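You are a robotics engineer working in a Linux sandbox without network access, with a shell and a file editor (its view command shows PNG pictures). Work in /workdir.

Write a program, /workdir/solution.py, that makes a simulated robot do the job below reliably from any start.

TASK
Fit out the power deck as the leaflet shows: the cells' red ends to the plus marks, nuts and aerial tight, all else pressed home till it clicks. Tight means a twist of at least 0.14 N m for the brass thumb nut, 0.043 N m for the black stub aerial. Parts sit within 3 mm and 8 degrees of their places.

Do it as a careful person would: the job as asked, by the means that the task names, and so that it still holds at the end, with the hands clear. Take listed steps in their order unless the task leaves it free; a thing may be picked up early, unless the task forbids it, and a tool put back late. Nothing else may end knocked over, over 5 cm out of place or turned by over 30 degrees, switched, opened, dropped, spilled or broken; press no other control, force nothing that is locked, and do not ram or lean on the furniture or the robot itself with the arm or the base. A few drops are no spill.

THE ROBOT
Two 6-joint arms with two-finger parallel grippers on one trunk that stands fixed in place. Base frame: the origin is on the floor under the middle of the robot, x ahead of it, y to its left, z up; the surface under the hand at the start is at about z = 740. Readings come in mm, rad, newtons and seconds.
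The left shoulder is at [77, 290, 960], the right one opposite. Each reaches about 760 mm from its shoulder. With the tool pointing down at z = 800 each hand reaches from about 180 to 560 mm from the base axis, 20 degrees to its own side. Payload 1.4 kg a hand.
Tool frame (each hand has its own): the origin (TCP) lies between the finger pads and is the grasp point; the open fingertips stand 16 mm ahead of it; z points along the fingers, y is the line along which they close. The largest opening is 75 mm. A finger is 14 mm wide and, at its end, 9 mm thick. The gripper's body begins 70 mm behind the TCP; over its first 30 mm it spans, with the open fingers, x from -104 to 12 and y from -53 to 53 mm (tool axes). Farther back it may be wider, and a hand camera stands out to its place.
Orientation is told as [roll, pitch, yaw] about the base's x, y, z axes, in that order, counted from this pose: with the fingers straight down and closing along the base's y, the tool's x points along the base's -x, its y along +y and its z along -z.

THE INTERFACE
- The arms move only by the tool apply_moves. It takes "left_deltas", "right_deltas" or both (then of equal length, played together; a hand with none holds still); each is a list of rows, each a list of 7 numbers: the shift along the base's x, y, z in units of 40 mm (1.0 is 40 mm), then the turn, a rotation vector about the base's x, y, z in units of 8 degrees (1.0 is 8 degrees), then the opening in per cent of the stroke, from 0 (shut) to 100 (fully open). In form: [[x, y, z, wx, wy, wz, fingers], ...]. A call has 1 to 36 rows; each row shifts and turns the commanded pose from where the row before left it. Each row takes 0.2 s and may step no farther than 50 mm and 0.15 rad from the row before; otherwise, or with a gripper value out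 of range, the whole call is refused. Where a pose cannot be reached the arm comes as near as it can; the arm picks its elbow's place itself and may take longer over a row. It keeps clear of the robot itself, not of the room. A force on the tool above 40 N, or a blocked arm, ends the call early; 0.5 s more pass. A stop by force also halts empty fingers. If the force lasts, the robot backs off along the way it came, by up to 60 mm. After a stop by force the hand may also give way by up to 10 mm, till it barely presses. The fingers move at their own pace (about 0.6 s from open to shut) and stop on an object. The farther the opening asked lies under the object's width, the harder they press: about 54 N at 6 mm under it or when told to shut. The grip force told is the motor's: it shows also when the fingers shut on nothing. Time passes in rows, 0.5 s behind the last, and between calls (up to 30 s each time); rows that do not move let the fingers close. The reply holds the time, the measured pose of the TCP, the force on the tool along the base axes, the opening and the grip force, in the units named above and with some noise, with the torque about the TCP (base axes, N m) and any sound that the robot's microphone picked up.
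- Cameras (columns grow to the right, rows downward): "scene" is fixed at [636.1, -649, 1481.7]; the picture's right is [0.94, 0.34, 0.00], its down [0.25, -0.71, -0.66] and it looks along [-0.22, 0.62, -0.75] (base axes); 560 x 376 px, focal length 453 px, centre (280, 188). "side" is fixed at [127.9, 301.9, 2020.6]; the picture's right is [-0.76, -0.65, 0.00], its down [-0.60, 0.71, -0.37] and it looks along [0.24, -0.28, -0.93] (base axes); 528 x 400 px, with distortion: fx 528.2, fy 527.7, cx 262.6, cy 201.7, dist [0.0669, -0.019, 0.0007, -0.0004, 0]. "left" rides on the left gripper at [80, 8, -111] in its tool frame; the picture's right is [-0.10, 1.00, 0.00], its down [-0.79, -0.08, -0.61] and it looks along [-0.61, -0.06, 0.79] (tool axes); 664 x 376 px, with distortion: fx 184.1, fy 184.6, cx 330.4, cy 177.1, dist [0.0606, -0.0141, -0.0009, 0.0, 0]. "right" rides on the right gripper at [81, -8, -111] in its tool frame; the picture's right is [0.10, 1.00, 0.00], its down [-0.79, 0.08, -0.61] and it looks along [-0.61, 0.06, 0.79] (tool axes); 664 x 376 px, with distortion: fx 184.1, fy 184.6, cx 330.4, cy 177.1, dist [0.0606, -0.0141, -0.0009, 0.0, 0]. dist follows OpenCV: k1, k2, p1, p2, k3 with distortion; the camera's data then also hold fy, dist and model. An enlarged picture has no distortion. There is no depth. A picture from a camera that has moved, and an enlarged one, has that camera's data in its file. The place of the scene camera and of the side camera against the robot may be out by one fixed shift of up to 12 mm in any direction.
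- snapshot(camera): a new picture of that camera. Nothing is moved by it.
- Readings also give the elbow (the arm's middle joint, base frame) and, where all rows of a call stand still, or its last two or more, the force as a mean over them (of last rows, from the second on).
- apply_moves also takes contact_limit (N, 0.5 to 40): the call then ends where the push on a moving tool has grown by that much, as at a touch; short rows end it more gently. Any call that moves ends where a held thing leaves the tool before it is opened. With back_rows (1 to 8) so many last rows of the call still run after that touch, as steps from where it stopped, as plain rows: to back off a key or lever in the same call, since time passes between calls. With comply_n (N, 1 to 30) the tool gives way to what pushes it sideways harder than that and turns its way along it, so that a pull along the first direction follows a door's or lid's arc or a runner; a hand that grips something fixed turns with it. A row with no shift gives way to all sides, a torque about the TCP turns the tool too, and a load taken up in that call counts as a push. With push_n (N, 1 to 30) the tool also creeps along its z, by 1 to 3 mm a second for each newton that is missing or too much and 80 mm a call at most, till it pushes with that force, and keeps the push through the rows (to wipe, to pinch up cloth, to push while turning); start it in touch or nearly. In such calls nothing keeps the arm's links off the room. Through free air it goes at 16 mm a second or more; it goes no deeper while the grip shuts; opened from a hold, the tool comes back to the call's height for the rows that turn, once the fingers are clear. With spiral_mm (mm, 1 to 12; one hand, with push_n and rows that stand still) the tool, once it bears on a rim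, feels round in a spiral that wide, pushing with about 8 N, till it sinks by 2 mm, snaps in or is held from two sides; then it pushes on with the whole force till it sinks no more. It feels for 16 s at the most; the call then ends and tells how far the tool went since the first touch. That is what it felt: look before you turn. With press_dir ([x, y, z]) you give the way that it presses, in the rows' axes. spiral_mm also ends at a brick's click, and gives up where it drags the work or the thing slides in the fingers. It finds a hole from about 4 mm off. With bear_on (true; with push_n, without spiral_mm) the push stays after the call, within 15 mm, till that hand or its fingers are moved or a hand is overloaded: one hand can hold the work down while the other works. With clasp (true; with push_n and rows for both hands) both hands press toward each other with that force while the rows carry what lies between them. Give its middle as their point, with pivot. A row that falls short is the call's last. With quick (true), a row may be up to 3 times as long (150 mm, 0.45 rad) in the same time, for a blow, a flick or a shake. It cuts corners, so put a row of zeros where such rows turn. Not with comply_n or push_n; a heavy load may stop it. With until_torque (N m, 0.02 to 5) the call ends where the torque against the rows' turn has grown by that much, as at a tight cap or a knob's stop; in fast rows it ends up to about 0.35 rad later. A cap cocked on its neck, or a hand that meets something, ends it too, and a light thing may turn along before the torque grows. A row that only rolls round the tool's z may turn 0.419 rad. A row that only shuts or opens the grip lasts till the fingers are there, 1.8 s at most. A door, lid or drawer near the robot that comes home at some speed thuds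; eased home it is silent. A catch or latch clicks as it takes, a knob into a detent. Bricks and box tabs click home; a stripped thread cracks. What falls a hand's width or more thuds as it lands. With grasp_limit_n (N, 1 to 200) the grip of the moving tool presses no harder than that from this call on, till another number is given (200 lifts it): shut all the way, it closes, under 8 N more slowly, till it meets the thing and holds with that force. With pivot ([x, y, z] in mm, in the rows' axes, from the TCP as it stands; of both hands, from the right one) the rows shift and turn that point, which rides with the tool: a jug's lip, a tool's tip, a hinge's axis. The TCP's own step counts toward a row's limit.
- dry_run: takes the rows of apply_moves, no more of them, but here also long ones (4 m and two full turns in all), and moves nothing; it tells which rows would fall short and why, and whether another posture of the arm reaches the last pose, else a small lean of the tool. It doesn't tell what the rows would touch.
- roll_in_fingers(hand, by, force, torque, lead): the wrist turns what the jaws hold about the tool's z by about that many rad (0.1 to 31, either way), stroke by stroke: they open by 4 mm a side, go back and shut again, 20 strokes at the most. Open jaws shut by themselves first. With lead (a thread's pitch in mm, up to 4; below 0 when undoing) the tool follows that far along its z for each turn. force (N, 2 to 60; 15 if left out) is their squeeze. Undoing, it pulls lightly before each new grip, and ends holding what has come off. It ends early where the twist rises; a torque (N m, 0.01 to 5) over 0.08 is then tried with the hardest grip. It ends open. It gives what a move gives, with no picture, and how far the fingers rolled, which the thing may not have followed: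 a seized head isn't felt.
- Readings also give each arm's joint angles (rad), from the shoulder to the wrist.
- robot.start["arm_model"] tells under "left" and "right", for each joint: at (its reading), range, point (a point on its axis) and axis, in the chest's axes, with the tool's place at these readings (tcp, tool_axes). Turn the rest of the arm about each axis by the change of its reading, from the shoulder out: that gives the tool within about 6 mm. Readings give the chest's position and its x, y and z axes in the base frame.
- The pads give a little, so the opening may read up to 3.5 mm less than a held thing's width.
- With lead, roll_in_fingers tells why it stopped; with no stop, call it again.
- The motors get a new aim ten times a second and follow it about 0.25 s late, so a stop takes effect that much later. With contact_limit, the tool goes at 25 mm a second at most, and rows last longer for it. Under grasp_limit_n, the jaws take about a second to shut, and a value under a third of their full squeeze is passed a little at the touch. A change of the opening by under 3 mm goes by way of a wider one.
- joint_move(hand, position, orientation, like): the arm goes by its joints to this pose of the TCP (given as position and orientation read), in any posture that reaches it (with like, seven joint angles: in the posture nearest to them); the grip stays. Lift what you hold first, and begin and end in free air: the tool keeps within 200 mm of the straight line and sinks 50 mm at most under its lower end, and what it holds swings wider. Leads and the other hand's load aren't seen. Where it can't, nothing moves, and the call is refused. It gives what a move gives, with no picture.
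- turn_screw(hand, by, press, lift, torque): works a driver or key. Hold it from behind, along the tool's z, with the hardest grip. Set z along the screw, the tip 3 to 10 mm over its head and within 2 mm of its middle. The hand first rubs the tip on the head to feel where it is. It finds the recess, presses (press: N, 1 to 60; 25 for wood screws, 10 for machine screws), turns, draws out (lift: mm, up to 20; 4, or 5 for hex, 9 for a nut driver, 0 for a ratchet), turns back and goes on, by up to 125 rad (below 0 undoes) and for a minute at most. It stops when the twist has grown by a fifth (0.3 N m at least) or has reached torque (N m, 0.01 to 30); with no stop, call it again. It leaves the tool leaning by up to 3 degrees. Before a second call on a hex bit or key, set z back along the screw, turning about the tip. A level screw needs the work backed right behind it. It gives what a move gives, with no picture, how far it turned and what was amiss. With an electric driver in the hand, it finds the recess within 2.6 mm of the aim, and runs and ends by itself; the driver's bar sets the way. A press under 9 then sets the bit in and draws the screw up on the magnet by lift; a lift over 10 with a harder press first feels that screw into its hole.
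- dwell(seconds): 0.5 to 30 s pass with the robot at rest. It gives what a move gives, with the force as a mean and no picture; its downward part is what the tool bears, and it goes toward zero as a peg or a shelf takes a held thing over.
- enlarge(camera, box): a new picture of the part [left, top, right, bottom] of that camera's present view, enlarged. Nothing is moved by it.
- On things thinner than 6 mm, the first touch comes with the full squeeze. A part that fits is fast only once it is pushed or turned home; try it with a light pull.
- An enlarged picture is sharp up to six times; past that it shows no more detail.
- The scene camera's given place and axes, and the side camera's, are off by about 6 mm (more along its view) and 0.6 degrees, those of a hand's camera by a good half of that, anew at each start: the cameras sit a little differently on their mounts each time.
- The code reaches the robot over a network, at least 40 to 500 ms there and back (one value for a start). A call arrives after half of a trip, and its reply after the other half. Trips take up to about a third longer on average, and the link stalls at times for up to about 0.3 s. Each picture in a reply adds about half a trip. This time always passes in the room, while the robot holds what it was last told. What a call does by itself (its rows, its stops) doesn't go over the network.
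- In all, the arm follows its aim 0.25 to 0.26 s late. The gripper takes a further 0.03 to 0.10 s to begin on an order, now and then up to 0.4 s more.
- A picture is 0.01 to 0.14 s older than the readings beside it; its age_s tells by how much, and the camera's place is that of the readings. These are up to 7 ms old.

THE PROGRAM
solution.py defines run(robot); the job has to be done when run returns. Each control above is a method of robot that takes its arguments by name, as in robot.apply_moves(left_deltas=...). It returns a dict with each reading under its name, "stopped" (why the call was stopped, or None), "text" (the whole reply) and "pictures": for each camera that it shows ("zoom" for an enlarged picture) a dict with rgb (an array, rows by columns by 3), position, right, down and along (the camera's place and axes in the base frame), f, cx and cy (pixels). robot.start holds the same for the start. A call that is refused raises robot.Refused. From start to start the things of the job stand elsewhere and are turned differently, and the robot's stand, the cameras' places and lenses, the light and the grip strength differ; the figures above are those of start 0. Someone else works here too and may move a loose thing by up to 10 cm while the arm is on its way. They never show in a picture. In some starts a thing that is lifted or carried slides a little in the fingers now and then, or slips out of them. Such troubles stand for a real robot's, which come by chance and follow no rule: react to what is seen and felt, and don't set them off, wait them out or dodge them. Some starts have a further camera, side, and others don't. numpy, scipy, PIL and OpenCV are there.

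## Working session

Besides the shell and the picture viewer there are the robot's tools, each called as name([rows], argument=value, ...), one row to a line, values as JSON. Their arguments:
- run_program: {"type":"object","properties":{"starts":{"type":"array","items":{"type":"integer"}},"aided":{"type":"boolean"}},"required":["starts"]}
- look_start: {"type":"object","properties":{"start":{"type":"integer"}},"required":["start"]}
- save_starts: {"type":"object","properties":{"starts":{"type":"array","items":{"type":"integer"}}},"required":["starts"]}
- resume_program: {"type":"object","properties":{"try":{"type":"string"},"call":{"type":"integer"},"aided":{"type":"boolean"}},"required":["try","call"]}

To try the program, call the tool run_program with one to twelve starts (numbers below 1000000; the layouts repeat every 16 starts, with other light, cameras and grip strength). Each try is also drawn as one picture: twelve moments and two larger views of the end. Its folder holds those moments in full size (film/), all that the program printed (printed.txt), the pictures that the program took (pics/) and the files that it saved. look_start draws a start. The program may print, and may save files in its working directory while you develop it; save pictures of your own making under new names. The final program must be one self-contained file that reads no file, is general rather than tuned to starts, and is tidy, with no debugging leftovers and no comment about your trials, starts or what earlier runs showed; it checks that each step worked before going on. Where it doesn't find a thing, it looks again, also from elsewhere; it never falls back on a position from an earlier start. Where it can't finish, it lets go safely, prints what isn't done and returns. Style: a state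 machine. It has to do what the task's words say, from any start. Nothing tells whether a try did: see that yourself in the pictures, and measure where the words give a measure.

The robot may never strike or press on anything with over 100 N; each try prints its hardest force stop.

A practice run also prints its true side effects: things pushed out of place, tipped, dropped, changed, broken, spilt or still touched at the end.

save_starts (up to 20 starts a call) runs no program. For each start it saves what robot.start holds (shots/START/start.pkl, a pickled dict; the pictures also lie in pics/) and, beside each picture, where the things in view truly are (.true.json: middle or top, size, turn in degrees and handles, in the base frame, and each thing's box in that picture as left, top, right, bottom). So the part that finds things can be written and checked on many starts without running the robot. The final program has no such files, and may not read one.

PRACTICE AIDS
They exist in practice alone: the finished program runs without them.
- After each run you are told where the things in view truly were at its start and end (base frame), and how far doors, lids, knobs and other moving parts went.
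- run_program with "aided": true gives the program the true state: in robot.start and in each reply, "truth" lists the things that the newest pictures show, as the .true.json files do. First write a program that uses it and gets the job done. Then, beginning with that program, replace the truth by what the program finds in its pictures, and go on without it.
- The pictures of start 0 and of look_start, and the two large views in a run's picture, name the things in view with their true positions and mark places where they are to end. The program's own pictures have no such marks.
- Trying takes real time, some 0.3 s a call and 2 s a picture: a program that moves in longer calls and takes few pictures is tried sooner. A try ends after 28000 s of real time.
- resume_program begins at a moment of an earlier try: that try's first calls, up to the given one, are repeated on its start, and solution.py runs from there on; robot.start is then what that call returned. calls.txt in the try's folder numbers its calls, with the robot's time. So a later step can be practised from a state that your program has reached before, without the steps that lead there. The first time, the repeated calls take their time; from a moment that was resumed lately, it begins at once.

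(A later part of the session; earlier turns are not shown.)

```bash
cd /workdir; sed -n 1,280p src/k_job.py
```

```text
# ---------------------------------------------------------------------------
# The job, as a state machine: each state is a method that returns the next
# ---------------------------------------------------------------------------

PIVOT_GRIP = 8
CLUTCH = {'thumb nut': 12, 'aerial': 10}


class Progress:
    """How far the work on one part has come, and what has been tried."""

    def __init__(self, kind, seats):
        self.kind, self.seats, self.mishaps = kind, seats, []
        self.tries = self.stagings = self.searches = self.pushes = 0
        self.slant = self.rise = 0.0
        self.placed = self.home = False


class Job:

    def __init__(self, robot):
        self.hands = [Hand(robot, side) for side in ('left', 'right')]
        self.postures = [(kind, kind.usual) for kind in (*KINDS, STAND)]
        self.bench = self.part = self.thing = self.move = self.focus = self.sought = None
        self.troubles = 0

    def travel(self, hand, target):
        """Bring a hand to a pose by a safe way, once the other is out of the way."""
        for other in self.hands:
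            if other is not hand and norm(other.tool[:3, 3] - other.home[:3, 3]) > 40:
                other.swing(*route(other, self.bench.obstacles(), other.home))
        hand.swing(*route(hand, self.bench.obstacles(), target))

    def look_at(self, point, slant=0.0):
        """Observe the bench round a point with the hand that sees it best. Tells whether there was a place to look from."""
        obstacles = self.bench.obstacles()
        options = [(*viewpoint(hand, obstacles, point, slant), hand) for hand in self.hands if hand.calibrated]
        _, tool, hand = min(options, key=lambda option: option[0] + 60 * (norm(option[2].tool - option[2].home) < 40))
        if tool is None:
            return False
        hand.opening = 12
        self.travel(hand, tool)
        self.bench.observe(hand, point, [(kind, posture) for kind, posture in self.postures if self.bench.loose_count(kind)])
        return True

    def spot_deck(self, hand):
        """Search what a hand's camera shows for the deck; its pose, or None."""
        picture, rough = hand.look(apply(hand.tool, [-45, 0, 220]), 950), []
        cues = Cues(picture, 3, 10, hand.blockers())
        for pixel in np.mgrid[30:picture.size[0]:60, 30:picture.size[1]:60].reshape(2, -1).T:
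            place = ground(picture, hand.camera, pixel)
            if place[0] > 200 and min(norm((place - other.kinematics.foot)[:2]) for other in self.hands) < 540:
                rough.append(DECK.usual.match(cues, hand.camera, pixel))
        for score, where in sorted(rough, key=lambda match: -match[0])[:2]:
            if score:
                picture = hand.look(where[:3, 3], 500)
                guesses = [inv(hand.camera) @ where @ pose(turn=rot_z(flip)) for flip in (0, math.pi)]
                fits = [locate(picture, DECK.shape, guess, np.linalg.inv(spread(guess, 15, [3, 3, 5])), hand.blockers())
                        for guess in guesses]
                worse, fit = sorted(fits, key=lambda fit: fit.score)
                log('deck', hand.side, worse.score, fit.score, fit.count)  # dev
                if fit.score > max(0.62, worse.score + 0.08) and fit.count > 300:
                    deck = level(hand.camera @ fit.pose, DECK_Z)
                    hand.model.learn(hand.q, hand.sense, deck, fit.pose, fit.doubt(0.25, 0.08))
                    return deck
        return None

    # ----- states that get to know the bench -----

    def find_deck(self):
        for azimuth in (None, 0.6, 0.0, -0.6, 1.0):
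            for hand in sorted(self.hands, key=lambda hand: abs(hand.tool[1, 3])):
                if azimuth is not None:
                    facing = pose(hand.kinematics.foot, rot_z(-azimuth * np.sign(hand.kinematics.foot[1])))
                    hand.swing(facing @ pose([290, 0, 990], TOOL_DOWN))
                deck = self.spot_deck(hand)
                if deck is not None:
                    self.bench = Bench(deck)
                    return self.calibrate
                if azimuth is not None:
                    hand.swing(hand.home)
        return self.give_up('the deck was not found')

    def calibrate(self):
        bench = self.bench
        for hand in self.hands:
            for opening in (46, 26):
                hand.grip(opening)
                hand.sight(hand.look(apply(hand.tool, [0, 0, 10]), 80), fingertips(hand.gap), np.eye(4), on_tool=True)
            poses = calibration_poses(hand, bench)
            for _ in range(min(len(poses), 14)):
                gains = [information_gain(hand, bench.deck, tool) - 0.002 * norm((tool - hand.tool)[:3, 3]) for tool in poses]
                self.travel(hand, poses.pop(int(np.argmax(gains))))
                picture = hand.look(bench.deck[:3, 3], 340)
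                if hand.sight(picture, bench.assembly, bench.deck, hand.blockers()):
                    hand.balance = hand.balance * white_balance(picture, DECK.shape, inv(hand.camera) @ bench.deck) ** 0.6
                if len(hand.model.sightings) >= 10:
                    break
            log('errors', hand.side, len(poses), hand.balance, hand.model.errors / np.where(hand.model.SPREAD > 1, 1, DEG))  # dev
        if not any(hand.calibrated for hand in self.hands):
            return self.give_up('the cameras could not be set by the deck')
        self.focus, self.sought = bench.deck[:3, 3], {kind: bench.loose_count(kind) for kind in KINDS}
        return self.survey

    def survey(self):
        """Look over the bench, outward from where it was last, till what is sought is found."""
        bench = self.bench
        missing = [kind for kind in self.sought if sum(t.quality > SURE for t in bench.loose(kind)) < self.sought[kind]]
        if not missing:
            return self.choose
        for thing in (t for kind in missing for t in bench.loose(kind) if t.quality <= SURE and not t.examined):
            thing.examined = True
            self.look_at(thing.middle)
            return self.survey
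        distance = np.linalg.norm(bench.places - bench.deck[:3, 3], axis=2)
        reach = np.min([np.linalg.norm((bench.places - hand.kinematics.foot)[..., :2], axis=2) for hand in self.hands], 0)
        wanted = ndimage.binary_opening(~bench.seen & (distance < 500) & (reach < 680) & (bench.places[..., 0] > 180), np.ones((3, 3)))
        if not wanted.any():
            return self.choose
        worth = wanted * np.exp(-np.linalg.norm(bench.places - self.focus, axis=2) / 120)
        worth = ndimage.gaussian_filter(worth, (16, 8), mode='constant')
        best = np.unravel_index(worth.argmax(), worth.shape)
        self.look_at(bench.places[best], self.part.slant if self.part else 0.0)
        if (bench.seen & wanted).sum() < 100:
            bench.seen[max(best[0] - 25, 0):best[0] + 26, max(best[1] - 15, 0):best[1] + 16] = True
        return self.survey

    def search(self):
        """Start a new survey for a part that is not where it was thought to be, each time from another side."""
        part = self.part
        part.searches += 1
        if part.searches > 5:
            return self.give_up(f'the {part.kind.name} was not found')
        if part.searches > 1:
            self.widen_search(part.kind)
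        self.sought, part.slant = {part.kind: 1}, (0.0, 0.6, -0.6)[(part.searches - 1) % 3]
        self.bench.seen[:] = False
        return self.survey

    # ----- states that fetch a part -----

    def missing(self):
        """The leaflet's steps, without what is done."""
        done = [(part.kind, tuple(part.pose[:3, 3])) for part in self.bench.fitted] if self.bench else []
        steps = [[(kind, seat) for kind, seat in step if (kind, tuple(seat)) not in done] for step in LEAFLET]
        return [step for step in steps if step]

    def planner(self, thing, least_room=0.3):
        hands = [hand for hand in self.hands if hand.calibrated]
        return Planner(self.bench, hands, thing, self.part.seats, self.part.mishaps, least_room)

    def choose(self):
        """Take the leaflet's next part, and have a fresh look at where it lies."""
        steps = self.missing()
        if not steps:
            return self.finish
        kind = steps[0][0][0]
        if self.part is None:
            self.part = Progress(kind, [seat for other, seat in steps[0] if other is kind])
        things = self.bench.loose(kind)
        if not things:
            return self.search
        self.focus = things[0].middle
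        self.look_at(self.focus, self.part.slant)
        things = [t for t in self.bench.loose(kind) if t.quality > (SURE if self.part.searches < 2 else 0.4)]
        if not things:
            return self.search
        self.thing = min(things, key=lambda thing: norm(thing.middle - self.focus))
        self.thing.pose = self.thing.settled().pose
        return self.plan

    def plan(self):
        part = self.part
        part.tries += 1
        if part.tries > 14:
            return self.give_up(f'the {part.kind.name} would not go in')
        for least_room in (0.3, -1.5):
            planner = self.planner(self.thing, least_room)
            self.move = planner.first_move(planner.picks(), 2.0 * part.stagings)
            if self.move:
                m = self.move; log('plan', part.kind.name, m.hand.side, 'tilt', m.grasp.tilt / DEG, 'cost', m.cost, 'seat', m.seat, 'spare', m.grasp.spare, 'width', m.grasp.width, untwist(inv(m.grasp.tool))[:3], least_room)  # dev
                return self.approach
        log('no plan', part.kind.name, untwist(self.thing.pose))  # dev
        part.tries += 2
        part.slant = 0.6 if part.slant <= 0 else -0.6
        return self.choose

    def approach(self):
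        """Bring the open fingers near the part and measure it from there."""
        bench, move, hand, thing = self.bench, self.move, self.move.hand, self.thing
        hand.opening = move.grasp.opening
        self.travel(hand, move.start @ move.grasp.tool @ pose([0, 0, -34]))
        view, _ = bench.view(hand, thing.middle, 70 + 2 * thing.kind.radius)
        others = [other.blocker(view.camera) for other in bench.things if other is not thing and other.near(thing, 20)]
        expected = Thing(thing.kind, move.start)
        match = Match(view, expected, others, search=True)
        log('close', match.agreement, match.fit.score, difference(move.start, match.thing.pose) / [1, 1, 1, DEG, DEG, DEG], 'lowest', thing.kind.lowest(match.thing.pose) - TABLE_Z)  # dev
        other_way = Match(view, expected.flipped(), others, search=True) if match.agreement < 0.7 else match
        if other_way.agreement > max(0.5, match.agreement + 0.1):
            thing.pose = other_way.thing.settled().pose
            return self.plan
        if match.agreement < 0.35:
            self.part.mishaps.append((hand, move.start @ move.grasp.tool))
            return self.choose
        thing.pose = move.start = match.thing.settled().pose
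        return self.pick

    def pick(self):
        move, hand, grasp = self.move, self.move.hand, self.move.grasp
        target = move.start @ grasp.tool
        by_touch = grasp.spare < 3 and apply(target, gripper(20).corners)[:, 2].min() < TABLE_Z + 6
        hand.settle(target @ pose([0, 0, -14]), within=0.8)
        met = hand.advance(shifted(target, [0, 0, 2 * by_touch]), target[:3, 2], 4)
        if by_touch and not met:
            met = hand.advance(shifted(target, [0, 0, -grasp.spare - 3]))
        if met:
            hand.bear(-1)
        miss = apply(inv(target), hand.tool[:3, 3])
        if miss[2] > -4:
            hand.grip(0)
        log('pick', 'miss', miss, 'touch', by_touch, met, 'gap', hand.gap, hand.force)  # dev
        if not grasp.width - 4.5 < hand.gap < grasp.width + 2:
            self.part.mishaps.append((hand, target))
            hand.grip(grasp.opening)
            hand.line(target @ pose([0, 0, -34]))
            return self.choose
        hand.held = Load(self.part.kind, shifted(inv(grasp.held), -miss * [1, 0, not met]), grasp.width)
        self.bench.things.remove(self.thing)
        hand.shift([0, 0, 25])
        return self.carry

    def carry(self):
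        move, hand = self.move, self.move.hand
        if move.seat is not None and self.part.kind in FUSES and hand.held.tilt > UPRIGHT_FUSE:
            return self.pivot
        rise = 14 + (self.part.kind.entry if move.seat is not None else 4)
        self.travel(hand, shifted(move.goal, [0, 0, rise]) @ inv(hand.held.pose))
        return self.align if move.seat is not None else self.put_down

    def measure_held(self, hand, doubt, toward=(0, 0, 0)):
        """Measure the held part between the fingers, and the hand against the deck. Tells whether the part showed."""
        kind = hand.held.kind
        view, _ = self.bench.view(hand, apply(hand.tool, hand.held.middle) + toward, 75 + 1.2 * kind.radius, deck_hides=False)
        tool = hand.tool
        lever = motion_at((tool @ hand.held.pose)[:3, 3] - apply(tool, [0, 0, 10]))
        for doubt in (doubt, 6):
            covariance = np.linalg.inv(spread(tool, [doubt, 0.4, doubt], [1, (3 if kind.fold else 1.2) * doubt, 1]))
            match = Match(view, Thing(kind, tool @ hand.held.pose, lever @ covariance @ lever.T), search=True)
            log('held', match.agreement, match.fit.score, difference(hand.held.pose, inv(tool) @ match.thing.pose) / [1, 1, 1, DEG, DEG, DEG], hand.gap)  # dev
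            if match.agreement > 0.4:
                hand.held.pose = inv(tool) @ match.thing.pose
                return True
        return False

    def held_as_pick(self):
        """The part in the hand as a planner's thing, and the present grip as its only pick."""
        hand, load = self.move.hand, self.move.hand.held
        grasp = Grasp(inv(load.pose), inv(load.pose), load.width, load.width, load.tilt, 0.0, 0.0)
        return self.planner(Thing(load.kind, hand.tool @ load.pose), -1.8), [Move(0.0, hand, grasp)]

    def replan(self):
        """Decide anew what to do with the part in the hand, as it now lies between the fingers."""
        planner, picks = self.held_as_pick()
        self.part.tries += 0.5
        move = planner.first_move(picks, 3 + 2.0 * self.part.stagings) if self.part.tries < 14 else None
        move = move or planner.riddance(picks)
        if move is None:
            return self.give_up(f'there is no place for the {self.part.kind.name}')
        log('replan', 'tilt', move.grasp.tilt / DEG, 'cost', move.cost, move.seat)  # dev
        self.move = move
        return self.carry

    def pivot(self):
        """Stand a fuse up between the fingers: hold it lightly and push its blades against a wall."""
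        hand, load = self.move.hand, self.move.hand.held
        _, stroke = self.held_as_pick()[0].stroke(hand, inv(load.pose))
        if stroke is None:
            return self.replan
```

```bash
cd /workdir; sed -n 281,560p src/k_job.py
```

```text
        out = stroke.wall[:3, 0]
        self.travel(hand, shifted(stroke.tools[0], 5 * out + [0, 0, 10]))
        self.measure_held(hand, 2)
        stroke = Stroke(stroke.wall, stroke.lean, inv(load.pose))
        log('pivot', 'wall', apply(inv(self.bench.deck), stroke.wall[:3, 3]), 'lean', stroke.lean / DEG, 'slant', slant_of(inv(load.pose)) / DEG, 'by', stroke.angle / DEG, 'hinge', hinge(inv(load.pose)), apply(load.pose, hinge(inv(load.pose))))  # dev
        hand.settle(shifted(stroke.tools[0], 2 * out), within=0.8)
        hand.grip(0, squeeze=PIVOT_GRIP)
        hand.follow([hand.joints(shifted(tool, -1.0 * out)) for tool in stroke.tools for _ in range(2)])
        for _ in range(3):
            short = difference(stroke.tools[-1], hand.tool)[:3] @ out
            log('   stroke', difference(stroke.tools[-1], hand.tool)[:3] @ stroke.wall[:3, :3], 'F', hand.force @ stroke.wall[:3, :3], hand.gap)  # dev
            if short < 0.3:
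                break
            hand.shift(-out * min(short + 0.5, 2))
        hand.line(shifted(hand.tool, 5 * out + [0, 0, 2]))
        hand.grip(0)
        load.pose = inv(stroke.after)
        self.measure_held(hand, 4)
        log('   now slant', slant_of(inv(load.pose)) / DEG, 'tip', load.pose[:3, 3])  # dev
        return self.replan

    def put_down(self):
        move, hand = self.move, self.move.hand
        self.measure_held(hand, 2)
        goal = shifted(move.goal, [0, 0, -5]) @ inv(hand.held.pose)
        hand.line(shifted(goal, [0, 0, 11]))
        hand.advance(goal)
        thing = Thing(hand.held.kind, hand.tool @ hand.held.pose)
        log('down', thing.kind.lowest(thing.pose) - TABLE_Z)  # dev
        self.let_go(hand, thing, 2)
        self.bench.things.append(thing)
        self.widen_search(thing.kind)
        self.part.stagings += 1
        return self.choose

    def let_go(self, hand, thing, extra=0.0):
        """Take the load off, open the fingers and lift them clear of a thing."""
        hand.line(hand.tool)
        hand.held = None
        hand.grip(self.move.grasp.width + 2 * RELEASE_PLAY + extra)
        top = apply(thing.pose, thing.kind.shape.corners)[:, 2].max()
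        hand.shift([0, 0, max(15, top + 10 - apply(hand.tool, [0, 0, 16])[2])], pace=8)

    # ----- states that fit a part -----

    def offset(self):
        """How far the held part is from its goal, allowing for how the arm bends as it presses."""
        hand = self.move.hand
        return difference(self.move.goal, shifted(hand.tool @ hand.held.pose, [0, 0, hand.GIVE * hand.force[2]]))

    def align(self):
        """Bring the part squarely over its seat, by what the camera shows of both."""
        move, hand, kind = self.move, self.move.hand, self.part.kind
        above = shifted(move.goal, [0, 0, kind.entry + 5])
        for doubt in (2, 1, 1):
            self.measure_held(hand, doubt, 8 * DOWN)
            slid = untwist(hand.held.pose @ move.grasp.held)
            if norm(slid[:3]) > 4 or norm(slid[3:]) > 6 * DEG:
                return self.replan
            miss = difference(hand.tool @ hand.held.pose, above)
            log('align', miss / [1, 1, 1, DEG, DEG, DEG])  # dev
            if norm(miss[:2]) < 1.2 and abs(miss[2]) < 3 and norm(miss[3:]) < min(2 * DEG, 0.6 / kind.radius):
                break
            hand.settle(above @ inv(hand.held.pose), within=1.0)
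        return self.insert

    def in_guides(self):
        hand, kind = self.move.hand, self.part.kind
        if kind.tight:
            self.measure_held(hand, 1, 5 * DOWN)
        offset = self.offset()
        log('  at', offset[:3] @ self.bench.deck[:3, :3], offset[3:] @ self.bench.deck[:3, :3] / DEG, 'F', hand.force, 'lag', hand.lag[:3])  # dev
        return norm(offset[:2]) < 0.9 and offset[2] < kind.entry + 1.5 if kind.tight else offset[2] < kind.entry - 2.7

    def insert(self):
        """Lower the part into its guides; where it lands on their rim, feel round for them."""
        hand, part = self.move.hand, self.part
        clicks, target = hand.clicks, shifted(self.move.goal, 2 * DOWN) @ inv(hand.held.pose)
        for radius in (0, 2.5, 4):
            if radius:
                hand.stir(radius)
                target = shifted(hand.tool, DOWN * (self.offset()[2] + 2))
            hand.advance(target, step=2.5)
            if not part.kind.tight and self.offset()[2] > part.kind.entry - 2.7:
                hand.press(8)
            if self.in_guides():
                part.home = hand.clicks > clicks
                hand.shift(-0.7 * hand.lag[:3] * [1, 1, 0])
                return self.start_thread if part.kind.tight else self.press
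        hand.line(shifted(hand.tool, [0, 0, 10]))
        part.tries += 1
        part.mishaps.append((hand, hand.tool))
        return self.replan

    def press(self):
        """Push the part home, still holding it."""
        hand, part = self.move.hand, self.part
        part.home = part.kind is BOARD or part.home or hand.press(20)
        if hand.force[2] < 6:
            hand.bear(7)
        log('  pressed', part.home, self.offset()[2], hand.force)  # dev
        return self.release

    def release(self):
        self.part.placed = True
        self.let_go(self.move.hand, Thing(self.part.kind, self.move.goal), 2 * bool(self.part.kind.tight))
        return self.inspect

    def inspect(self):
        """Look at the part on its seat, and go on by what shows."""
        move, hand, part, kind = self.move, self.move.hand, self.part, self.part.kind
        view, _ = self.bench.view(hand, apply(move.goal, kind.middle), 75 + 1.2 * kind.radius, deck_hides=False)
        covariance = np.linalg.inv(spread(np.eye(4), [0.5, 0.5, 2], 2))
        match = max((Match(view, Thing(kind, shifted(move.goal, [0, 0, rise]), covariance),
                           [(self.bench.assembly, inv(view.camera) @ self.bench.deck, -0.3)], search=True)
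                     for rise in (0, 4)), key=lambda match: match.agreement)
        offset = difference(move.goal, match.thing.pose)
        log('  result', kind.name, match.agreement, offset[:3] @ self.bench.deck[:3, :3], offset[3:] / DEG, part.home)  # dev
        part.rise = offset[2]
        if match.agreement < (0.2 if part.home else 0.3) or norm(offset[:2]) > 2:
            return self.lost
        if part.rise < 2 and (part.home or (part.pushes > 1 and part.rise < 0.8)):
            return self.seated
        part.pushes += 1
        if part.pushes > 4:
            return self.give_up(f'the {kind.name} would not go home')
        return self.screw if kind.tight else self.push_home

    def push_home(self):
        """Press on top of the part with the shut fingers."""
        move, hand, kind = self.move, self.move.hand, self.part.kind
        planner = self.planner(Thing(kind, move.goal), -1.0)
        top = apply(move.goal, kind.middle * [1, 1, 0]) + [0, 0, kind.top + self.part.rise]
        tools = [pose(top, rot_z(yaw_of(move.goal) + yaw) @ rot_y(tilt) @ TOOL_DOWN) @ pose([0, 0, -16])
                 for yaw in np.arange(8) * math.pi / 4 for tilt in (0, -0.2, 0.2)]
        tool = min(tools, key=lambda tool: planner.cost(hand, shifted(tool, 6 * DOWN), 0) + 30 * (1 + tool[2, 2]) + apart(tool, hand.tool) / 300)
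        self.travel(hand, shifted(tool, [0, 0, 12]))
        hand.grip(0)
        hand.settle(shifted(tool, [0, 0, 4]), within=1.0)
        hand.advance(shifted(tool, 8 * DOWN))
        self.part.home = hand.press(32)
        log('  pushed', self.part.home, hand.force)  # dev
        hand.line(shifted(hand.tool, [0, 0, 12]))
        hand.grip(move.grasp.width + 14)
        return self.inspect

    def turning(self, grip_at):
        """Level poses of the tool round the seat's axis, counterclockwise, as far as the hand has room to go."""
        move, hand = self.move, self.move.hand
        obstacles, shape = self.bench.obstacles(), gripper(round(move.grasp.width + 7))
        sides = []
        for sign in (-1, 1):
            tools = (turned_about(move.goal[:3, 3], rot_z(sign * 0.14 * k)) @ grip_at for k in range(sign > 0, 24))
            sides.append(list(itertools.takewhile(
                lambda tool: hand.model.margin(tool) > 0.1 and obstacles.clearance(shape, tool)[0] > 0.3, tools)))
        return sides[0][::-1] + sides[1]

    def start_thread(self):
        """Turn the part back while bearing on it, so that the threads meet squarely, then give it a first stroke."""
        hand = self.move.hand
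        axis = (hand.tool @ hand.held.pose)[:3, 3]
        start = shifted(hand.tool, [*(self.move.goal[:2, 3] - axis[:2]), -1.5])
        tools = self.turning(start)
        here = min(range(len(tools)), key=lambda k: apart(tools[k], start), default=0)
        log('  span', len(tools), here)  # dev
        hand.grip(0, squeeze=12)
        hand.follow([hand.joints(tool) for tool in tools[here:] + tools[::-1]])
        log('  first', self.offset()[:3], hand.force, hand.torque)  # dev
        return self.release

    def screw(self):
        """Run the part down its thread, stroke by stroke, in a grip so light that it slips once the part is down."""
        move, hand, kind = self.move, self.move.hand, self.part.kind
        opening = move.grasp.width + 7
        grip_at = pose(move.goal[:3, 3] + [0, 0, kind.floor + 19], rot_z(yaw_of(hand.tool) + math.pi) @ TOOL_DOWN)
        tools = max((self.turning(turned_about(move.goal[:3, 3], rot_z(yaw)) @ grip_at) for yaw in (0, 0.5, -0.5)), key=len)
        if len(tools) < 4:
            return self.give_up(f'there is no room to turn the {kind.name}')
        hand.opening = opening
        self.travel(hand, shifted(tools[-1], [0, 0, max(12, kind.top - kind.floor + 8)]))
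        self.bench.view(hand, move.goal[:3, 3], 110)
        hand.settle(tools[-1], within=1.0)
        lags = []
        for stroke in range(math.ceil(60 / (0.14 * len(tools)))):
            if stroke:
                hand.grip(opening)
                hand.follow([hand.joints(tool) for tool in tools[1:]])
            hand.grip(0, squeeze=CLUTCH[kind.name])
            if abs(hand.gap - move.grasp.width) > 3:
                break
            hand.follow([hand.joints(shifted(tool, DOWN)) for tool in tools[-2::-1]])
            lags.append(hand.wrist_lag)
            log('  stroke', stroke, len(tools), 'lag %.4f' % lags[-1], 'T', hand.torque, 'F', hand.force, hand.lag[:3], hand.gap)  # dev
            if len(lags) > 1 and lags[-1] > np.median(lags[:-1]) + 0.008 and hand.torque[2] > 0.07:
                self.part.home = self.tighten(tools, np.median(lags[:-1]))
                if self.part.home:
                    break
        return self.release

    def tighten(self, tools, idle):
        """Grip the part hard and turn it on in small steps. Tells whether it took its twist."""
        move, hand, kind = self.move, self.move.hand, self.part.kind
        hand.grip(move.grasp.width + 7)
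        hand.follow([hand.joints(tool) for tool in tools[1:]])
        hand.grip(0)
        for tool in tools[-2::-1]:
            hand.follow([hand.joints(tool)])
            twist = hand.WRIST_STIFFNESS * (hand.wrist_lag - idle)
            log('  tighten', 'lag %.4f' % hand.wrist_lag, twist, 'T', hand.torque, 'F', hand.force)  # dev
            if min(twist, hand.torque[2] - 0.04) > 1.3 * kind.tight + 0.04:
                return True
        return False

    def seated(self):
        self.bench.set_fitted(self.bench.fitted + [Thing(self.part.kind, inv(self.bench.deck) @ self.move.goal)])
        self.bench.fitted[-1].pose[:3, 3] = self.move.seat
        self.part = None
        return self.choose

    # ----- states for when something has gone wrong, and the end -----

    def widen_search(self, kind):
        """From now on look for parts of this kind however they may lie."""
        self.postures += [(kind, posture) for posture in kind.postures if (kind, posture) not in self.postures]

    def lost(self):
        """Search for a part that has left the hand or its seat, outward from the hand."""
        part = self.part
        part.placed = part.home = False
        part.pushes, part.tries = 0, part.tries + 1
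        self.widen_search(part.kind)
        self.focus, self.sought = np.r_[self.move.hand.tool[:2, 3], TABLE_Z], {part.kind: self.bench.loose_count(part.kind)}
        self.bench.seen[:] = False
        return self.survey

    def recover(self, trouble):
        """Get clear after a stop or a slip, and take the work up again from how things now are."""
        self.troubles += 1
        log('TROUBLE', repr(trouble))  # dev
        if self.troubles > 25:
            return self.give_up(str(trouble))
        if self.part is None or self.move is None:
            return self.find_deck if self.bench is None else self.calibrate if self.sought is None else self.survey
        hand = self.move.hand
        had_load = hand.held is not None
        if had_load and hand.gap < hand.held.width - 5:
            hand.held = None
        elif not had_load and hand.opening < hand.gap - 1:
            hand.grip(hand.gap + 7)
        self.part.mishaps.append((hand, hand.tool))
        raised = lifted(hand, hand.tool, 25, 0)
        if hand.model.margin(raised) > 0:
            hand.line(raised)
        if hand.held:
            hand.grip(0)
            self.measure_held(hand, 4)
            return self.replan
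        return self.lost if had_load else self.inspect if self.part.placed else self.choose

    def finish(self):
        for hand in self.hands:
            hand.swing(*route(hand, self.bench.obstacles(), hand.home))

    def give_up(self, why):
        print('not done:', why)
```

```bash
cd /workdir; cat /tmp/bash_jobs.1000/9358773438d2/stdout | tail -30; cat dev/x_run.py dev/log.py dev/t3.py dev/lay.py dev/wrap.py; cat dev/held.py
```

```text
            except EOFError: break
    return out
def pictures(run):
    """dict call number -> dict(file, cam, meta, state(latest readings), truth)"""
    cs=calls(run); files=sorted((f for f in glob.glob(f'/workdir/runs/{run}/pics/*.png')),key=lambda f:(int(re.search(r'/(\d+)_[a-z]+.png',f).group(1)),f))
    start=[f for f in files if '/000_' in f]; files=[f for f in files if '/000_' not in f]
    n=sum(1 for c in cs[1:] if c[3]['pictures']); files=files[len(files)-n:] if len(files)>n else files
    out={}; state={}; i=0
    for n,name,kw,r,dt in cs:
        if 'left_position' in r: state=r
        if n>0 and r['pictures'] and i<len(files):
            (c,m),=r['pictures'].items()
            out[n]=dict(file=files[i],cam=kw.get('camera'),meta=m,state=state,truth=r.get('truth'),n=n,run=run); i+=1
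    return out
def rgb(p): return cv2.imread(p['file'])[:,:,::-1].copy()
def sheet(ims,cols,out='/workdir/pics/m.png',labels=None,scale=1):
    if scale!=1: ims=[cv2.resize(i,None,fx=scale,fy=scale,interpolation=cv2.INTER_AREA if scale<1 else cv2.INTER_CUBIC) for i in ims]
    h=max(i.shape[0] for i in ims); w=max(i.shape[1] for i in ims)
    W=np.zeros((h*((len(ims)+cols-1)//cols),w*cols,3),np.uint8)
    for k,i in enumerate(ims):
        y,x=(k//cols)*h,(k%cols)*w; W[y:y+i.shape[0],x:x+i.shape[1]]=i
        if labels: cv2.putText(W,str(labels[k]),(x+2,y+12),0,0.42,(255,255,0),1,cv2.LINE_AA)
    cv2.imwrite(out,W[:,:,::-1])
def kept(run,tag=None):
    out=[]
    with open(f'/workdir/runs/{run}/keep.pkl','rb') as f:
        while True:
            try: out.append(pickle.load(f))
            except EOFError: break
    return [(n,d) for n,t,d in out if tag in (None,t)]
# dev driver: logs states, keeps a pickled job for resume_program
import io as _io, os as _os, zlib as _zlib, base64 as _b64
class _P(_pickle.Pickler):
    def persistent_id(s, o):
        if isinstance(o, Logged): return ('robot',)
        if isinstance(o, Kind): return ('kind', o.name)
        if isinstance(o, Shape): return ('shape',)
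        if isinstance(o, Posture): return ('none',)
        if isinstance(o, type) and o.__module__ == __name__: return ('class', o.__name__)
        if isinstance(o, np.ndarray) and o.dtype == np.uint8 and o.ndim == 3: return ('zeros', o.shape)
    def reducer_override(s, o):
        return NotImplemented
def _dump(job, state):
    b = _io.BytesIO(); places = job.bench.places; job.bench.places = None
    _P(b).dump((job, state.__name__)); job.bench.places = places
    with open('states.pkl', 'ab') as f: _pickle.dump((_R[0].n - 1, state.__name__, job.part and job.part.kind.name, _zlib.compress(b.getvalue())), f)
def _load(robot, blob):
    kinds = {k.name: k for k in globals().values() if isinstance(k, Kind)}
    class U(_pickle.Unpickler):
        def persistent_load(s, p):
            return robot if p[0] == 'robot' else kinds[p[1]] if p[0] == 'kind' else globals()[p[1]] if p[0] == 'class' else np.zeros(p[1], np.uint8) if p[0] == 'zeros' else None
    job, name = U(_io.BytesIO(_zlib.decompress(blob))).load()
    job.bench.places = Bench(job.bench.deck).places; job.bench.set_fitted(job.bench.fitted)
    fresh = Job.__new__(Job); fresh.__dict__.update(_fresh(robot, job)); fresh.__dict__.update({k: v for k, v in job.__dict__.items() if k != 'postures'})
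    return fresh, name
def _fresh(robot, job):
    global Hand
    H = Hand; Hand = lambda r, s: None
    try: return Job(robot).__dict__
    finally: Hand = H
RESUME = None
def _begin(robot):
    if RESUME is None:
        job = Job(robot); return job, job.find_deck
    job, name = _load(robot, _b64.b64decode(RESUME)); return job, getattr(job, name)
def BIAS(grasp): return 0.0
def run(robot):
    job, state = _begin(robot)
    if hasattr(job, 'setup'): job.setup(robot)
    while state:
        name = getattr(state, '__name__', 'recover')
        if job.bench and name not in ('survey', 'recover'): _dump(job, state)
        if name == 'choose': log('== choose  t', max(h.reply['t'] for h in job.hands), 'cpu', round(_time.process_time()))
        try: state = state()
        except (Blocked, Dropped, robot.Refused) as trouble: state = functools.partial(job.recover, trouble)
        except Exception as e:
            import traceback; log(traceback.format_exc()); print('CRASH', repr(e)[:80]); state = job.give_up('crash')


# ---- development only ----
import pickle as _pickle, time as _time
np.set_printoptions(precision=2, suppress=True, linewidth=200)
_LOG = None; _R = [None]
def log(*a):
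    global _LOG
    if _LOG is None: _LOG = open('dbg.txt', 'w', buffering=1)
    if a and isinstance(a[0], str) and a[0] == 'sight':
        _, h, fit, guess = a; d = difference(guess, fit.pose)
        if fit.count: d = motion_at(fit.pose[:3, :3] @ fit.outline.points.mean(0)) @ d
        a = ('sight', h.side, 'score %.2f' % fit.score, fit.count, d[:3], d[3:] / DEG)
    print(_R[0].n - 1 if _R[0] else '', *[round(x, 2) if isinstance(x, float) else x for x in a], file=_LOG)
def keep(tag, **things):
    with open('keep.pkl', 'ab') as f: _pickle.dump((_R[0].n - 1, tag, things), f)
class Logged:
    def __init__(self, robot):
        self._r = robot; self.Refused = robot.Refused; self.start = robot.start; self.log = []; self.n = 0
        self.f = open('log.pkl', 'wb'); _R[0] = self
        self._put('start', {}, robot.start, 0)
    def _put(self, name, kw, r, dt):
        r2 = dict(r); r2['pictures'] = {c: {k: v for k, v in p.items() if k != 'rgb'} for c, p in r.get('pictures', {}).items()}
        _pickle.dump((self.n, name, kw, r2, dt), self.f); self.f.flush(); self.n += 1
    def __getattr__(self, name):
        def call(**kw):
            t = _time.time()
            r = getattr(self._r, name)(**kw)
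            self._put(name, kw, r, _time.time() - t)
            return r
        return call
# experiment: variants by start, skip a part on failure, over-tighten
import re as _re
def setup(self, robot):
    global VAR, PIVOT_GRIP, BIAS
    VAR=layout_of(robot)
    PIVOT_GRIP=(8,5,12)[VAR%3]; want=(50,62,75,56)[VAR//2%4]
    global ONLY, T0
    T0=_time.time()
    ONLY=(BOARD,NUT,RECEIVER,LINK,AERIAL) if VAR in (0,2,5,6,12) else (BOARD,CLAMP,CHARGER,DRIVER,BLUE_FUSE,RED_FUSE,RELAY) if VAR!=13 else (BOARD,CELL,CLAMP,BLUE_FUSE,RED_FUSE,RECEIVER,LINK)
    BIAS=lambda g: ((g.tilt/DEG-want)/8)**2 if g.tilt>40*DEG and g.spare else 0
    log('variant',VAR,_os.getcwd(),PIVOT_GRIP,want)
Job.setup=setup
def give_up(self,why):
    log('GIVE UP',why); print('skip:',why); self.skips=getattr(self,'skips',0)+1
    if self.part is None or self.skips>5: return None
    for h in self.hands:
        if h.held: h.held=None; h.grip(h.gap+8); h.shift([0,0,30])
    K=self.part.kind
    for step in LEAFLET:
        for i,(k,s) in enumerate(step):
            if k is K and any(s is t for t in self.part.seats): del step[i]; break
    self.part=None; self.troubles=0
    return self.choose
Job.give_up=give_up
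_tighten=Job.tighten
def tighten(self,tools,idle):
    ok=_tighten(self,tools,idle); hand=self.move.hand; K=self.part.kind
    if ok and VAR%2==0 and (K is AERIAL or len(self.part.seats)==1):
        for again in range(2):
            hand.grip(self.move.grasp.width+7); hand.follow([hand.joints(t) for t in tools[1:]]); hand.grip(0)
            for tool in tools[-2::-2]:
                hand.follow([hand.joints(tool)]); log('  over','lag %.4f'%hand.wrist_lag,'T',hand.torque,'F',hand.force,hand.reply.get('heard',''))
                if 'heard' in hand.reply: return ok
    return ok
Job.tighten=tighten
_plan=Job.plan
def plan(self):
    if self.part.tries>6 or _time.time()-T0>3100: return self.give_up('many tries')
    return _plan(self)
Job.plan=plan
_replan=Job.replan
def replan(self):
    if self.part.tries>7 or _time.time()-T0>3100: return self.give_up('many tries')
    return _replan(self)
Job.replan=replan
_search=Job.search
def search_(self):
    if self.part.searches>1: return self.give_up('not found')
    return _search(self)
search_.__name__='search'; Job.search=search_

_missing=Job.missing
def missing(self):
    if _time.time()-T0>2900: log('TIME'); return []
    steps=[[(k,s) for k,s in step if k in ONLY] for step in _missing(self)]
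    return [s for s in steps if s]
Job.missing=missing
_LAY={0: [['green main board', 574.0, 109.0], ['orange cell clamp', 425.0, -345.0], ['green charger module', 400.0, -246.0], ['black relay', 551.0, -357.0], ['grey radio receiver', 454.0, 120.0], ['black stub aerial', 625.0, -290.0], ['yellow arming link', 283.0, -142.0]], 1: [['green main board', 544.0, 176.0], ['orange cell clamp', 467.0, -219.0], ['green charger module', 519.0, -278.0], ['black relay', 286.0, 23.0], ['grey radio receiver', 284.0, 132.0], ['black stub aerial', 596.0, -137.0], ['yellow arming link', 586.0, -91.0]], 2: [['green main board', 553.0, 234.0], ['orange cell clamp', 697.0, -243.0], ['green charger module', 282.0, -96.0], ['black relay', 283.0, 34.0], ['grey radio receiver', 396.0, 274.0], ['black stub aerial', 591.0, -83.0], ['yellow arming link', 389.0, -209.0]], 3: [['green main board', 505.0, 181.0], ['orange cell clamp', 568.0, -310.0], ['green charger module', 343.0, -208.0], ['black relay', 428.0, 84.0], ['grey radio receiver', 408.0, 177.0], ['black stub aerial', 595.0, -117.0], ['yellow arming link', 423.0, -10.0]], 4: [['green main board', 484.0, 146.0], ['orange cell clamp', 430.0, -310.0], ['green charger module', 388.0, -194.0], ['black relay', 245.0, -204.0], ['grey radio receiver', 420.0, 94.0], ['black stub aerial', 589.0, -186.0], ['yellow arming link', 430.0, -107.0]], 5: [['green main board', 591.0, 189.0], ['orange cell clamp', 404.0, -213.0], ['green charger module', 316.0, -124.0], ['black relay', 289.0, 123.0], ['grey radio receiver', 346.0, 273.0], ['black stub aerial', 561.0, -152.0], ['yellow arming link', 652.0, -56.0]], 6: [['green main board', 494.0, 68.0], ['orange cell clamp', 520.0, -382.0], ['green charger module', 496.0, -271.0], ['black relay', 224.0, -228.0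], ['grey radio receiver', 371.0, 88.0], ['black stub aerial', 505.0, -323.0], ['yellow arming link', 431.0, -239.0]], 7: [['green main board', 529.0, 237.0], ['orange cell clamp', 466.0, -152.0], ['green charger module', 610.0, 110.0], ['black relay', 599.0, -55.0], ['grey radio receiver', 364.0, 225.0], ['black stub aerial', 551.0, -116.0], ['yellow arming link', 262.0, 78.0]], 8: [['green main board', 486.0, 244.0], ['orange cell clamp', 529.0, -261.0], ['green charger module', 490.0, 142.0], ['black relay', 382.0, -212.0], ['grey radio receiver', 626.0, 75.0], ['black stub aerial', 448.0, -215.0], ['yellow arming link', 461.0, -122.0]], 9: [['green main board', 597.0, 48.0], ['orange cell clamp', 618.0, -379.0], ['green charger module', 635.0, -169.0], ['black relay', 468.0, -191.0], ['grey radio receiver', 457.0, 124.0], ['black stub aerial', 531.0, -318.0], ['yellow arming link', 275.0, -293.0]], 10: [['green main board', 576.0, 51.0], ['orange cell clamp', 576.0, -78.0], ['green charger module', 249.0, -277.0], ['black relay', 428.0, -333.0], ['grey radio receiver', 246.0, 129.0], ['black stub aerial', 531.0, -104.0], ['yellow arming link', 610.0, -315.0]], 11: [['green main board', 448.0, 207.0], ['orange cell clamp', 588.0, -295.0], ['green charger module', 280.0, -219.0], ['black relay', 558.0, -50.0], ['grey radio receiver', 522.0, 187.0], ['black stub aerial', 395.0, -222.0], ['yellow arming link', 561.0, -90.0]], 12: [['green main board', 346.0, 536.0], ['orange cell clamp', 521.0, 243.0], ['green charger module', 397.0, 65.0], ['black relay', 658.0, 301.0], ['grey radio receiver', 234.0, 227.0], ['black stub aerial', 577.0, 378.0], ['yellow arming link', 609.0, 126.0]], 13: [['green main board', 556.0, 197.0], ['orange cell clamp', 527.0, -217.0], ['green charger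 module', 369.0, -139.0], ['black relay', 399.0, -204.0], ['grey radio receiver', 450.0, 196.0], ['black stub aerial', 521.0, -70.0], ['yellow arming link', 280.0, -45.0]], 14: [['green main board', 527.0, 151.0], ['orange cell clamp', 583.0, 19.0], ['green charger module', 294.0, -82.0], ['black relay', 557.0, -110.0], ['grey radio receiver', 302.0, 188.0], ['black stub aerial', 441.0, -256.0], ['yellow arming link', 289.0, -231.0]], 15: [['green main board', 402.0, 209.0], ['orange cell clamp', 363.0, -296.0], ['green charger module', 386.0, -205.0], ['black relay', 336.0, -206.0], ['grey radio receiver', 490.0, 241.0], ['black stub aerial', 571.0, -214.0], ['yellow arming link', 464.0, -132.0]]}
def layout_of(robot):
    try:
        tr=robot.start['truth']; tr=tr['things'] if isinstance(tr,dict) else tr
        return min(_LAY,key=lambda n:np.median([math.hypot(t['centre'][0]-x,t['centre'][1]-y) for t in tr for name,x,y in _LAY[n] if name==t['name']]))
    except Exception as e:
        log('no layout',repr(e),str(robot.start.get('truth'))[:300]); return int(robot.start['left_position'][0]*10)%16
_run = run
def run(robot):
    import traceback
    try: _run(robot if isinstance(robot, Logged) else Logged(robot))
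    except Exception as e: log(traceback.format_exc()); print('CRASH', repr(e)[:100])
    log('cpu', _time.process_time())
# dataset of pictures with a held part near its seat, with the truth
exec(open('/workdir/dev/st.py').read()); import os
VERBOSE=False
NAMES={'green main board':BOARD,'brass thumb nut':NUT,'teal round cell':CELL,'orange cell clamp':CLAMP,'finned motor driver':DRIVER,'green charger module':CHARGER,'red fuse':RED_FUSE,'blue fuse':BLUE_FUSE,'black relay':RELAY,'grey radio receiver':RECEIVER,'black stub aerial':AERIAL,'yellow arming link':LINK}
DK={n:(380,40,-90) for n in range(16)}; DK.update({0:(380,-60,-90),6:(330,-110,-90),9:(380,-110,-90),12:(346,262,-45),**{k:(330,-10,-90) for k in (3,4,10,11,15)}})
def samples(prefix,kinds=None):
    for run in sorted(r for r in os.listdir('/workdir/runs') if r.startswith(prefix)):
        S=states(run); cs=calls(run); x,y,a=DK[int(run.split('start')[1])%16]; deck=pose([x,y,749],rot_z(a*DEG))
        for (n,name,kind,blob),nxt in zip(S,S[1:]):
            if name!='align' or kinds and kind not in kinds or (run[-2:],n>140) in (('69',True),) or (run[-2:]=='66' and n>376): continue
            job=_load(None,blob)[0]; h=job.move.hand
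            for k in range(n+1,nxt[0]+1):
                if cs[k][1]!='enlarge': h.note(cs[k][3]); continue
                tr=[t for t in cs[k][3]['truth'] if NAMES.get(t['name']) is job.part.kind]
                if not tr: continue
                t=max(tr,key=lambda t:t['centre'][2]); h.look=lambda *a,k=k:picture_at(run,k,h.balance)
                yield run,k,job,h,apply(inv(deck),t['centre']),t
def error(job,h,where,true):
    e=apply(inv(job.bench.deck)@where,job.part.kind.middle)-true; ray=unit(true-apply(inv(job.bench.deck),h.camera[:3,3]))
    side=unit(np.cross(ray,[0,0,1])); return np.array([e@ray,e@np.cross(side,ray),e@side])
if __name__=='__main__':
    R={}
    for run,k,job,h,true,t in samples(sys.argv[1]):
        K=job.part.kind; job.measure_held(h,1.5); e=error(job,h,h.tool@h.held.pose,true)
        view,_=job.bench.view(h,None,0,deck_hides=False)
        ray=unit(apply(h.tool,h.held.middle)-h.camera[:3,3]); cov=np.linalg.inv(spread(np.eye(4),0.7,2)); cov[:3,:3]+=np.outer(ray,ray)*100
        m=Match(view,Thing(K,h.tool@h.held.pose,cov)); f=error(job,h,m.thing.pose,true)
        R.setdefault(K.name,[]).append(np.r_[e,f[0],math.sqrt(ray@m.thing.covariance[:3,:3]@ray)])
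    for k,v in R.items():
        v=np.array(v); print('%-10s n %2d mean'%(k,len(v)),v.mean(0),'sd',v.std(0)[:4],'max',np.abs(v).max(0)[:4])
```

```bash
cd /workdir; cat dev/c.py; echo; python3 dev/c.py 018_start65 383 390 | cut -c1-330; grep -n -m8 -B3 TROUBLE runs/018_start65/dbg.txt | cut -c1-200 | head -30
```

```text
import sys; sys.path.insert(0,'/workdir/dev')
from data import *
np.set_printoptions(precision=2,suppress=True,linewidth=200)
cs=calls(sys.argv[1])
for n,name,kw,r,dt in cs[int(sys.argv[2]):int(sys.argv[3])+1]:
    if name=='enlarge': print(n,'pic'); continue
    side='left' if 'left_deltas' in kw else 'right'; rows=np.array(kw[side+'_deltas'])
    print(n,side[0],len(rows),'d',rows[:,:3].sum(0)*40,'open %.0f'%(rows[-1,6]*.75),{k:v for k,v in kw.items() if 'deltas' not in k and k!='press_dir'},'->',r[side+'_position'],'F',r[side+'_contact_force'],'gap',r[side+'_finger_gap'],r[side+'_grip_force'],(r['stopped'] or '')[:70],r.get('heard',''))

383 pic
384 l 13 d [-192.48  181.     78.87] open 12 {} -> [219.9, 415.9, 1000.4] F [1.8, 0.0, 0.9] gap 12.3 0.1  
385 r 16 d [ 69.43 208.13 -97.24] open 12 {} -> [298.2, -230.5, 905.7] F [0.7, 0.1, 0.4] gap 11.5 0.0  
386 pic
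387 r 27 d [-285.65  371.85   26.83] open 12 {} -> [21.4, 93.1, 931.4] F [-0.5, -2.9, -0.8] gap 11.5 0.2  
388 r 9 d [  9.11 -49.22  24.82] open 12 {} -> [29.4, 44.2, 956.2] F [-0.3, 1.2, -0.1] gap 11.5 0.0  
389 r 25 d [ 488.61 -274.66  -15.13] open 12 {} -> [30.7, 40.4, 956.7] F [-1.1, 3.9, 0.7] gap 11.5 0.1  
390 r 36 d [-281.05  129.48   24.21] open 12 {} -> [35.3, 30.7, 960.0] F [-0.3, 0.0, 0.5] gap 11.5 0.0  
397-386 sight right score 0.00 0 [0. 0. 0.] [0. 0. 0.]
398-386 observe right [ 435. -155.   -8.] []
399-386 route right [40, 40, 40, 0]
400:387 TROUBLE Blocked('the arm fell short')
401-388 == choose  t 913.4 cpu 325
402-388 route right [0]
403:389 TROUBLE Blocked('the arm fell short')
404-391 == choose  t 917.5 cpu 325
405-391 route right [0]
406:392 TROUBLE Blocked('the arm fell short')
407-394 == choose  t 920.7 cpu 326
408-394 route right [0]
409:395 TROUBLE Blocked('the arm fell short')
410-396 == choose  t 927.6 cpu 326
411-396 route right [0]
412:397 TROUBLE Blocked('the arm fell short')
413-398 == choose  t 929.6 cpu 327
414-398 route right [0]
415:399 TROUBLE Blocked('the arm fell short')
416-400 == choose  t 931.7 cpu 327
417-400 route right [0]
418:401 TROUBLE Blocked('the arm fell short')
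419-402 == choose  t 934.0 cpu 327
420-402 route right [0]
421:403 TROUBLE Blocked('the arm fell short')
```

```bash
cd /workdir; cat dev/st.py; cat dev/sum.py; tail -15 /tmp/bash_jobs.1000/9358773438d2/stdout | cut -c1-200
```

```text
import sys,glob,pickle; sys.path.insert(0,'/workdir/dev')
from data import *
for f in sorted(glob.glob('/workdir/src/[a-z]_*.py')): exec(compile(open(f).read(),f,'exec'))
exec(open('/workdir/dev/log.py').read()); exec(open('/workdir/dev/x_run.py').read())
def log(*a):
    if VERBOSE and not (isinstance(a[0],str) and a[0]=='sight'): print(*a)
VERBOSE=True
def states(run):
    out=[]
    with open(f'/workdir/runs/{run}/states.pkl','rb') as f:
        while True:
            try: out.append(pickle.load(f))
            except EOFError: break
    return out
def job_at(run,call,name=None):
    s=[s for s in states(run) if s[0]<=call and name in (None,s[1])][-1]; print('state',s[:3])
    return _load(None,s[3])[0]
def picture_at(run,n,balance=1.0,P={}):
    if run not in P: P[run]=pictures(run)
    m=dict(P[run][n]['meta']); m['rgb']=rgb(P[run][n]); return Picture(m,balance)
def overlay(p,items,name='/workdir/pics/m.png',scale=1.5):
    im=cv2.resize(p.rgb.clip(0,255).astype(np.uint8),None,fx=scale,fy=scale,interpolation=cv2.INTER_CUBIC)
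    for k,(shape,where) in enumerate(items):
        o=Outline(p,shape,where)
        if len(o):
            for x,y in (o.project(where)[1]+.5)*scale: cv2.circle(im,(int(x),int(y)),0,[(255,0,255),(0,255,0),(255,255,0)][k%3],1)
    if name: cv2.imwrite(name,im[:,:,::-1])
    return im
import sys,re
for run in sys.argv[1:]:
    out=[];last=None
    for l in open(f'/workdir/runs/{run}/dbg.txt'):
        m=re.match(r'(\d+) +(.*)',l)
        if not m:
            if 'Error' in l: out.append(l.strip()[:80])
            continue
        n,t=m[1],re.sub(' +',' ',m[2]); s=None
        if k:=re.match(r'plan (?:\w+ )?(\w{4})\w* ([lr])\w+ tilt ([\d.]+) cost ([\d.]+) seat (None)?',t): s='\n %s %s %s%.0f(%.1f)%s'%(n,k[1],k[2].upper(),float(k[3]),float(k[4]),'>' if k[5] else '')
        elif k:=re.match(r'replan tilt ([\d.]+) cost ([\d.]+) (None)?',t): s='%s:r%.0f%s'%(n,float(k[1]),'>' if k[3] else '')
        elif k:=re.match(r'result [a-z ]+([\d.]+) \[ ?(\S+) (\S+) (\S+) ?\] .* (\w+)$',t): s='%s:=%s/%.1f/%s'%(n,k[1],float(k[4]),k[5][0])
        elif t.startswith('said'): s='%s:%s'%(n,'LEFT' if 'left the tool' in t else 'STOP' if 'stopped' in t else t[5:].strip()[:12])
        elif t.startswith('TROUBLE'): s='T:'+t[17:30]
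        elif t.startswith('GIVE'): s='%s:GIVEUP(%s)'%(n,t[8:28])
        elif t.startswith('pivot'): s=n+':P'
        elif t.startswith('no plan'): s=n+':noplan'
        elif t.startswith('observe'): s='o'
        elif t.startswith('stroke ') and 'lag' in t: s='s'
        elif t.startswith('tighten'): s='t'
        elif t.startswith('over'): s='v'
        elif t.startswith('pushed'): s=n+':push'
        elif t.startswith('at '): s='@'
        elif t.startswith('TIME'): s='TIME'
        if s:
            if out and out[-1].split('*')[0]==s: out[-1]='%s*%d'%(s,int((out[-1].split('*')+[1])[1])+1)
            else: out.append(s)
    print('---',run,' '.join(out))
            try: out.append(pickle.load(f))
            except EOFError: break
    return [(n,d) for n,t,d in out if tag in (None,t)]
board      n 27 mean [ 0.26 -0.01  0.02  0.24  0.43] sd [0.42 0.44 0.39 0.43] max [1.23 1.26 0.82 1.18]
thumb nut  n 20 mean [0.67 0.09 0.1  0.67 1.34] sd [0.79 0.47 0.45 1.39] max [2.22 1.11 1.42 2.7 ]
receiver   n 22 mean [ 1.76 -0.13  0.2   1.71  0.6 ] sd [0.57 0.4  0.47 0.53] max [2.71 0.74 1.14 2.62]
arming link n  8 mean [-1.84  0.11  0.21 -1.46  1.21] sd [1.16 0.4  0.36 2.36] max [3.32 0.77 0.69 3.98]
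aerial     n  6 mean [ 2.2   0.18 -0.07  1.95  1.68] sd [2.55 0.27 0.29 1.96] max [5.29 0.52 0.4  4.56]
clamp      n 19 mean [-0.17  0.28 -0.14  0.    1.69] sd [0.93 0.51 0.45 0.89] max [1.78 1.21 1.6  1.5 ]
charger    n 11 mean [-0.48 -0.13 -0.03 -0.9   1.18] sd [0.5  0.51 0.46 0.67] max [1.45 1.01 1.04 2.14]
driver     n 30 mean [ 0.45  0.28 -0.67  0.64  1.28] sd [0.78 0.7  0.54 1.13] max [1.75 2.34 1.58 2.93]
red fuse   n  7 mean [0.02 0.25 0.29 1.1  2.19] sd [1.26 0.95 0.32 1.85] max [3.01 2.05 0.73 4.85]
relay      n  8 mean [-0.77 -1.39 -0.39 -1.36  1.45] sd [0.28 0.57 0.49 0.91] max [1.02 2.39 1.14 2.71]
cell       n  6 mean [-0.15 -5.1  -2.11  0.04  0.75] sd [ 1.38 11.54  5.14  1.11] max [ 3.13 30.88 13.56  2.3 ]
blue fuse  n  3 mean [ 13.65 -20.81   0.68  12.25   2.62] sd [ 8.94 16.18  0.63 11.36] max [23.81 37.41  1.31 21.54]
```

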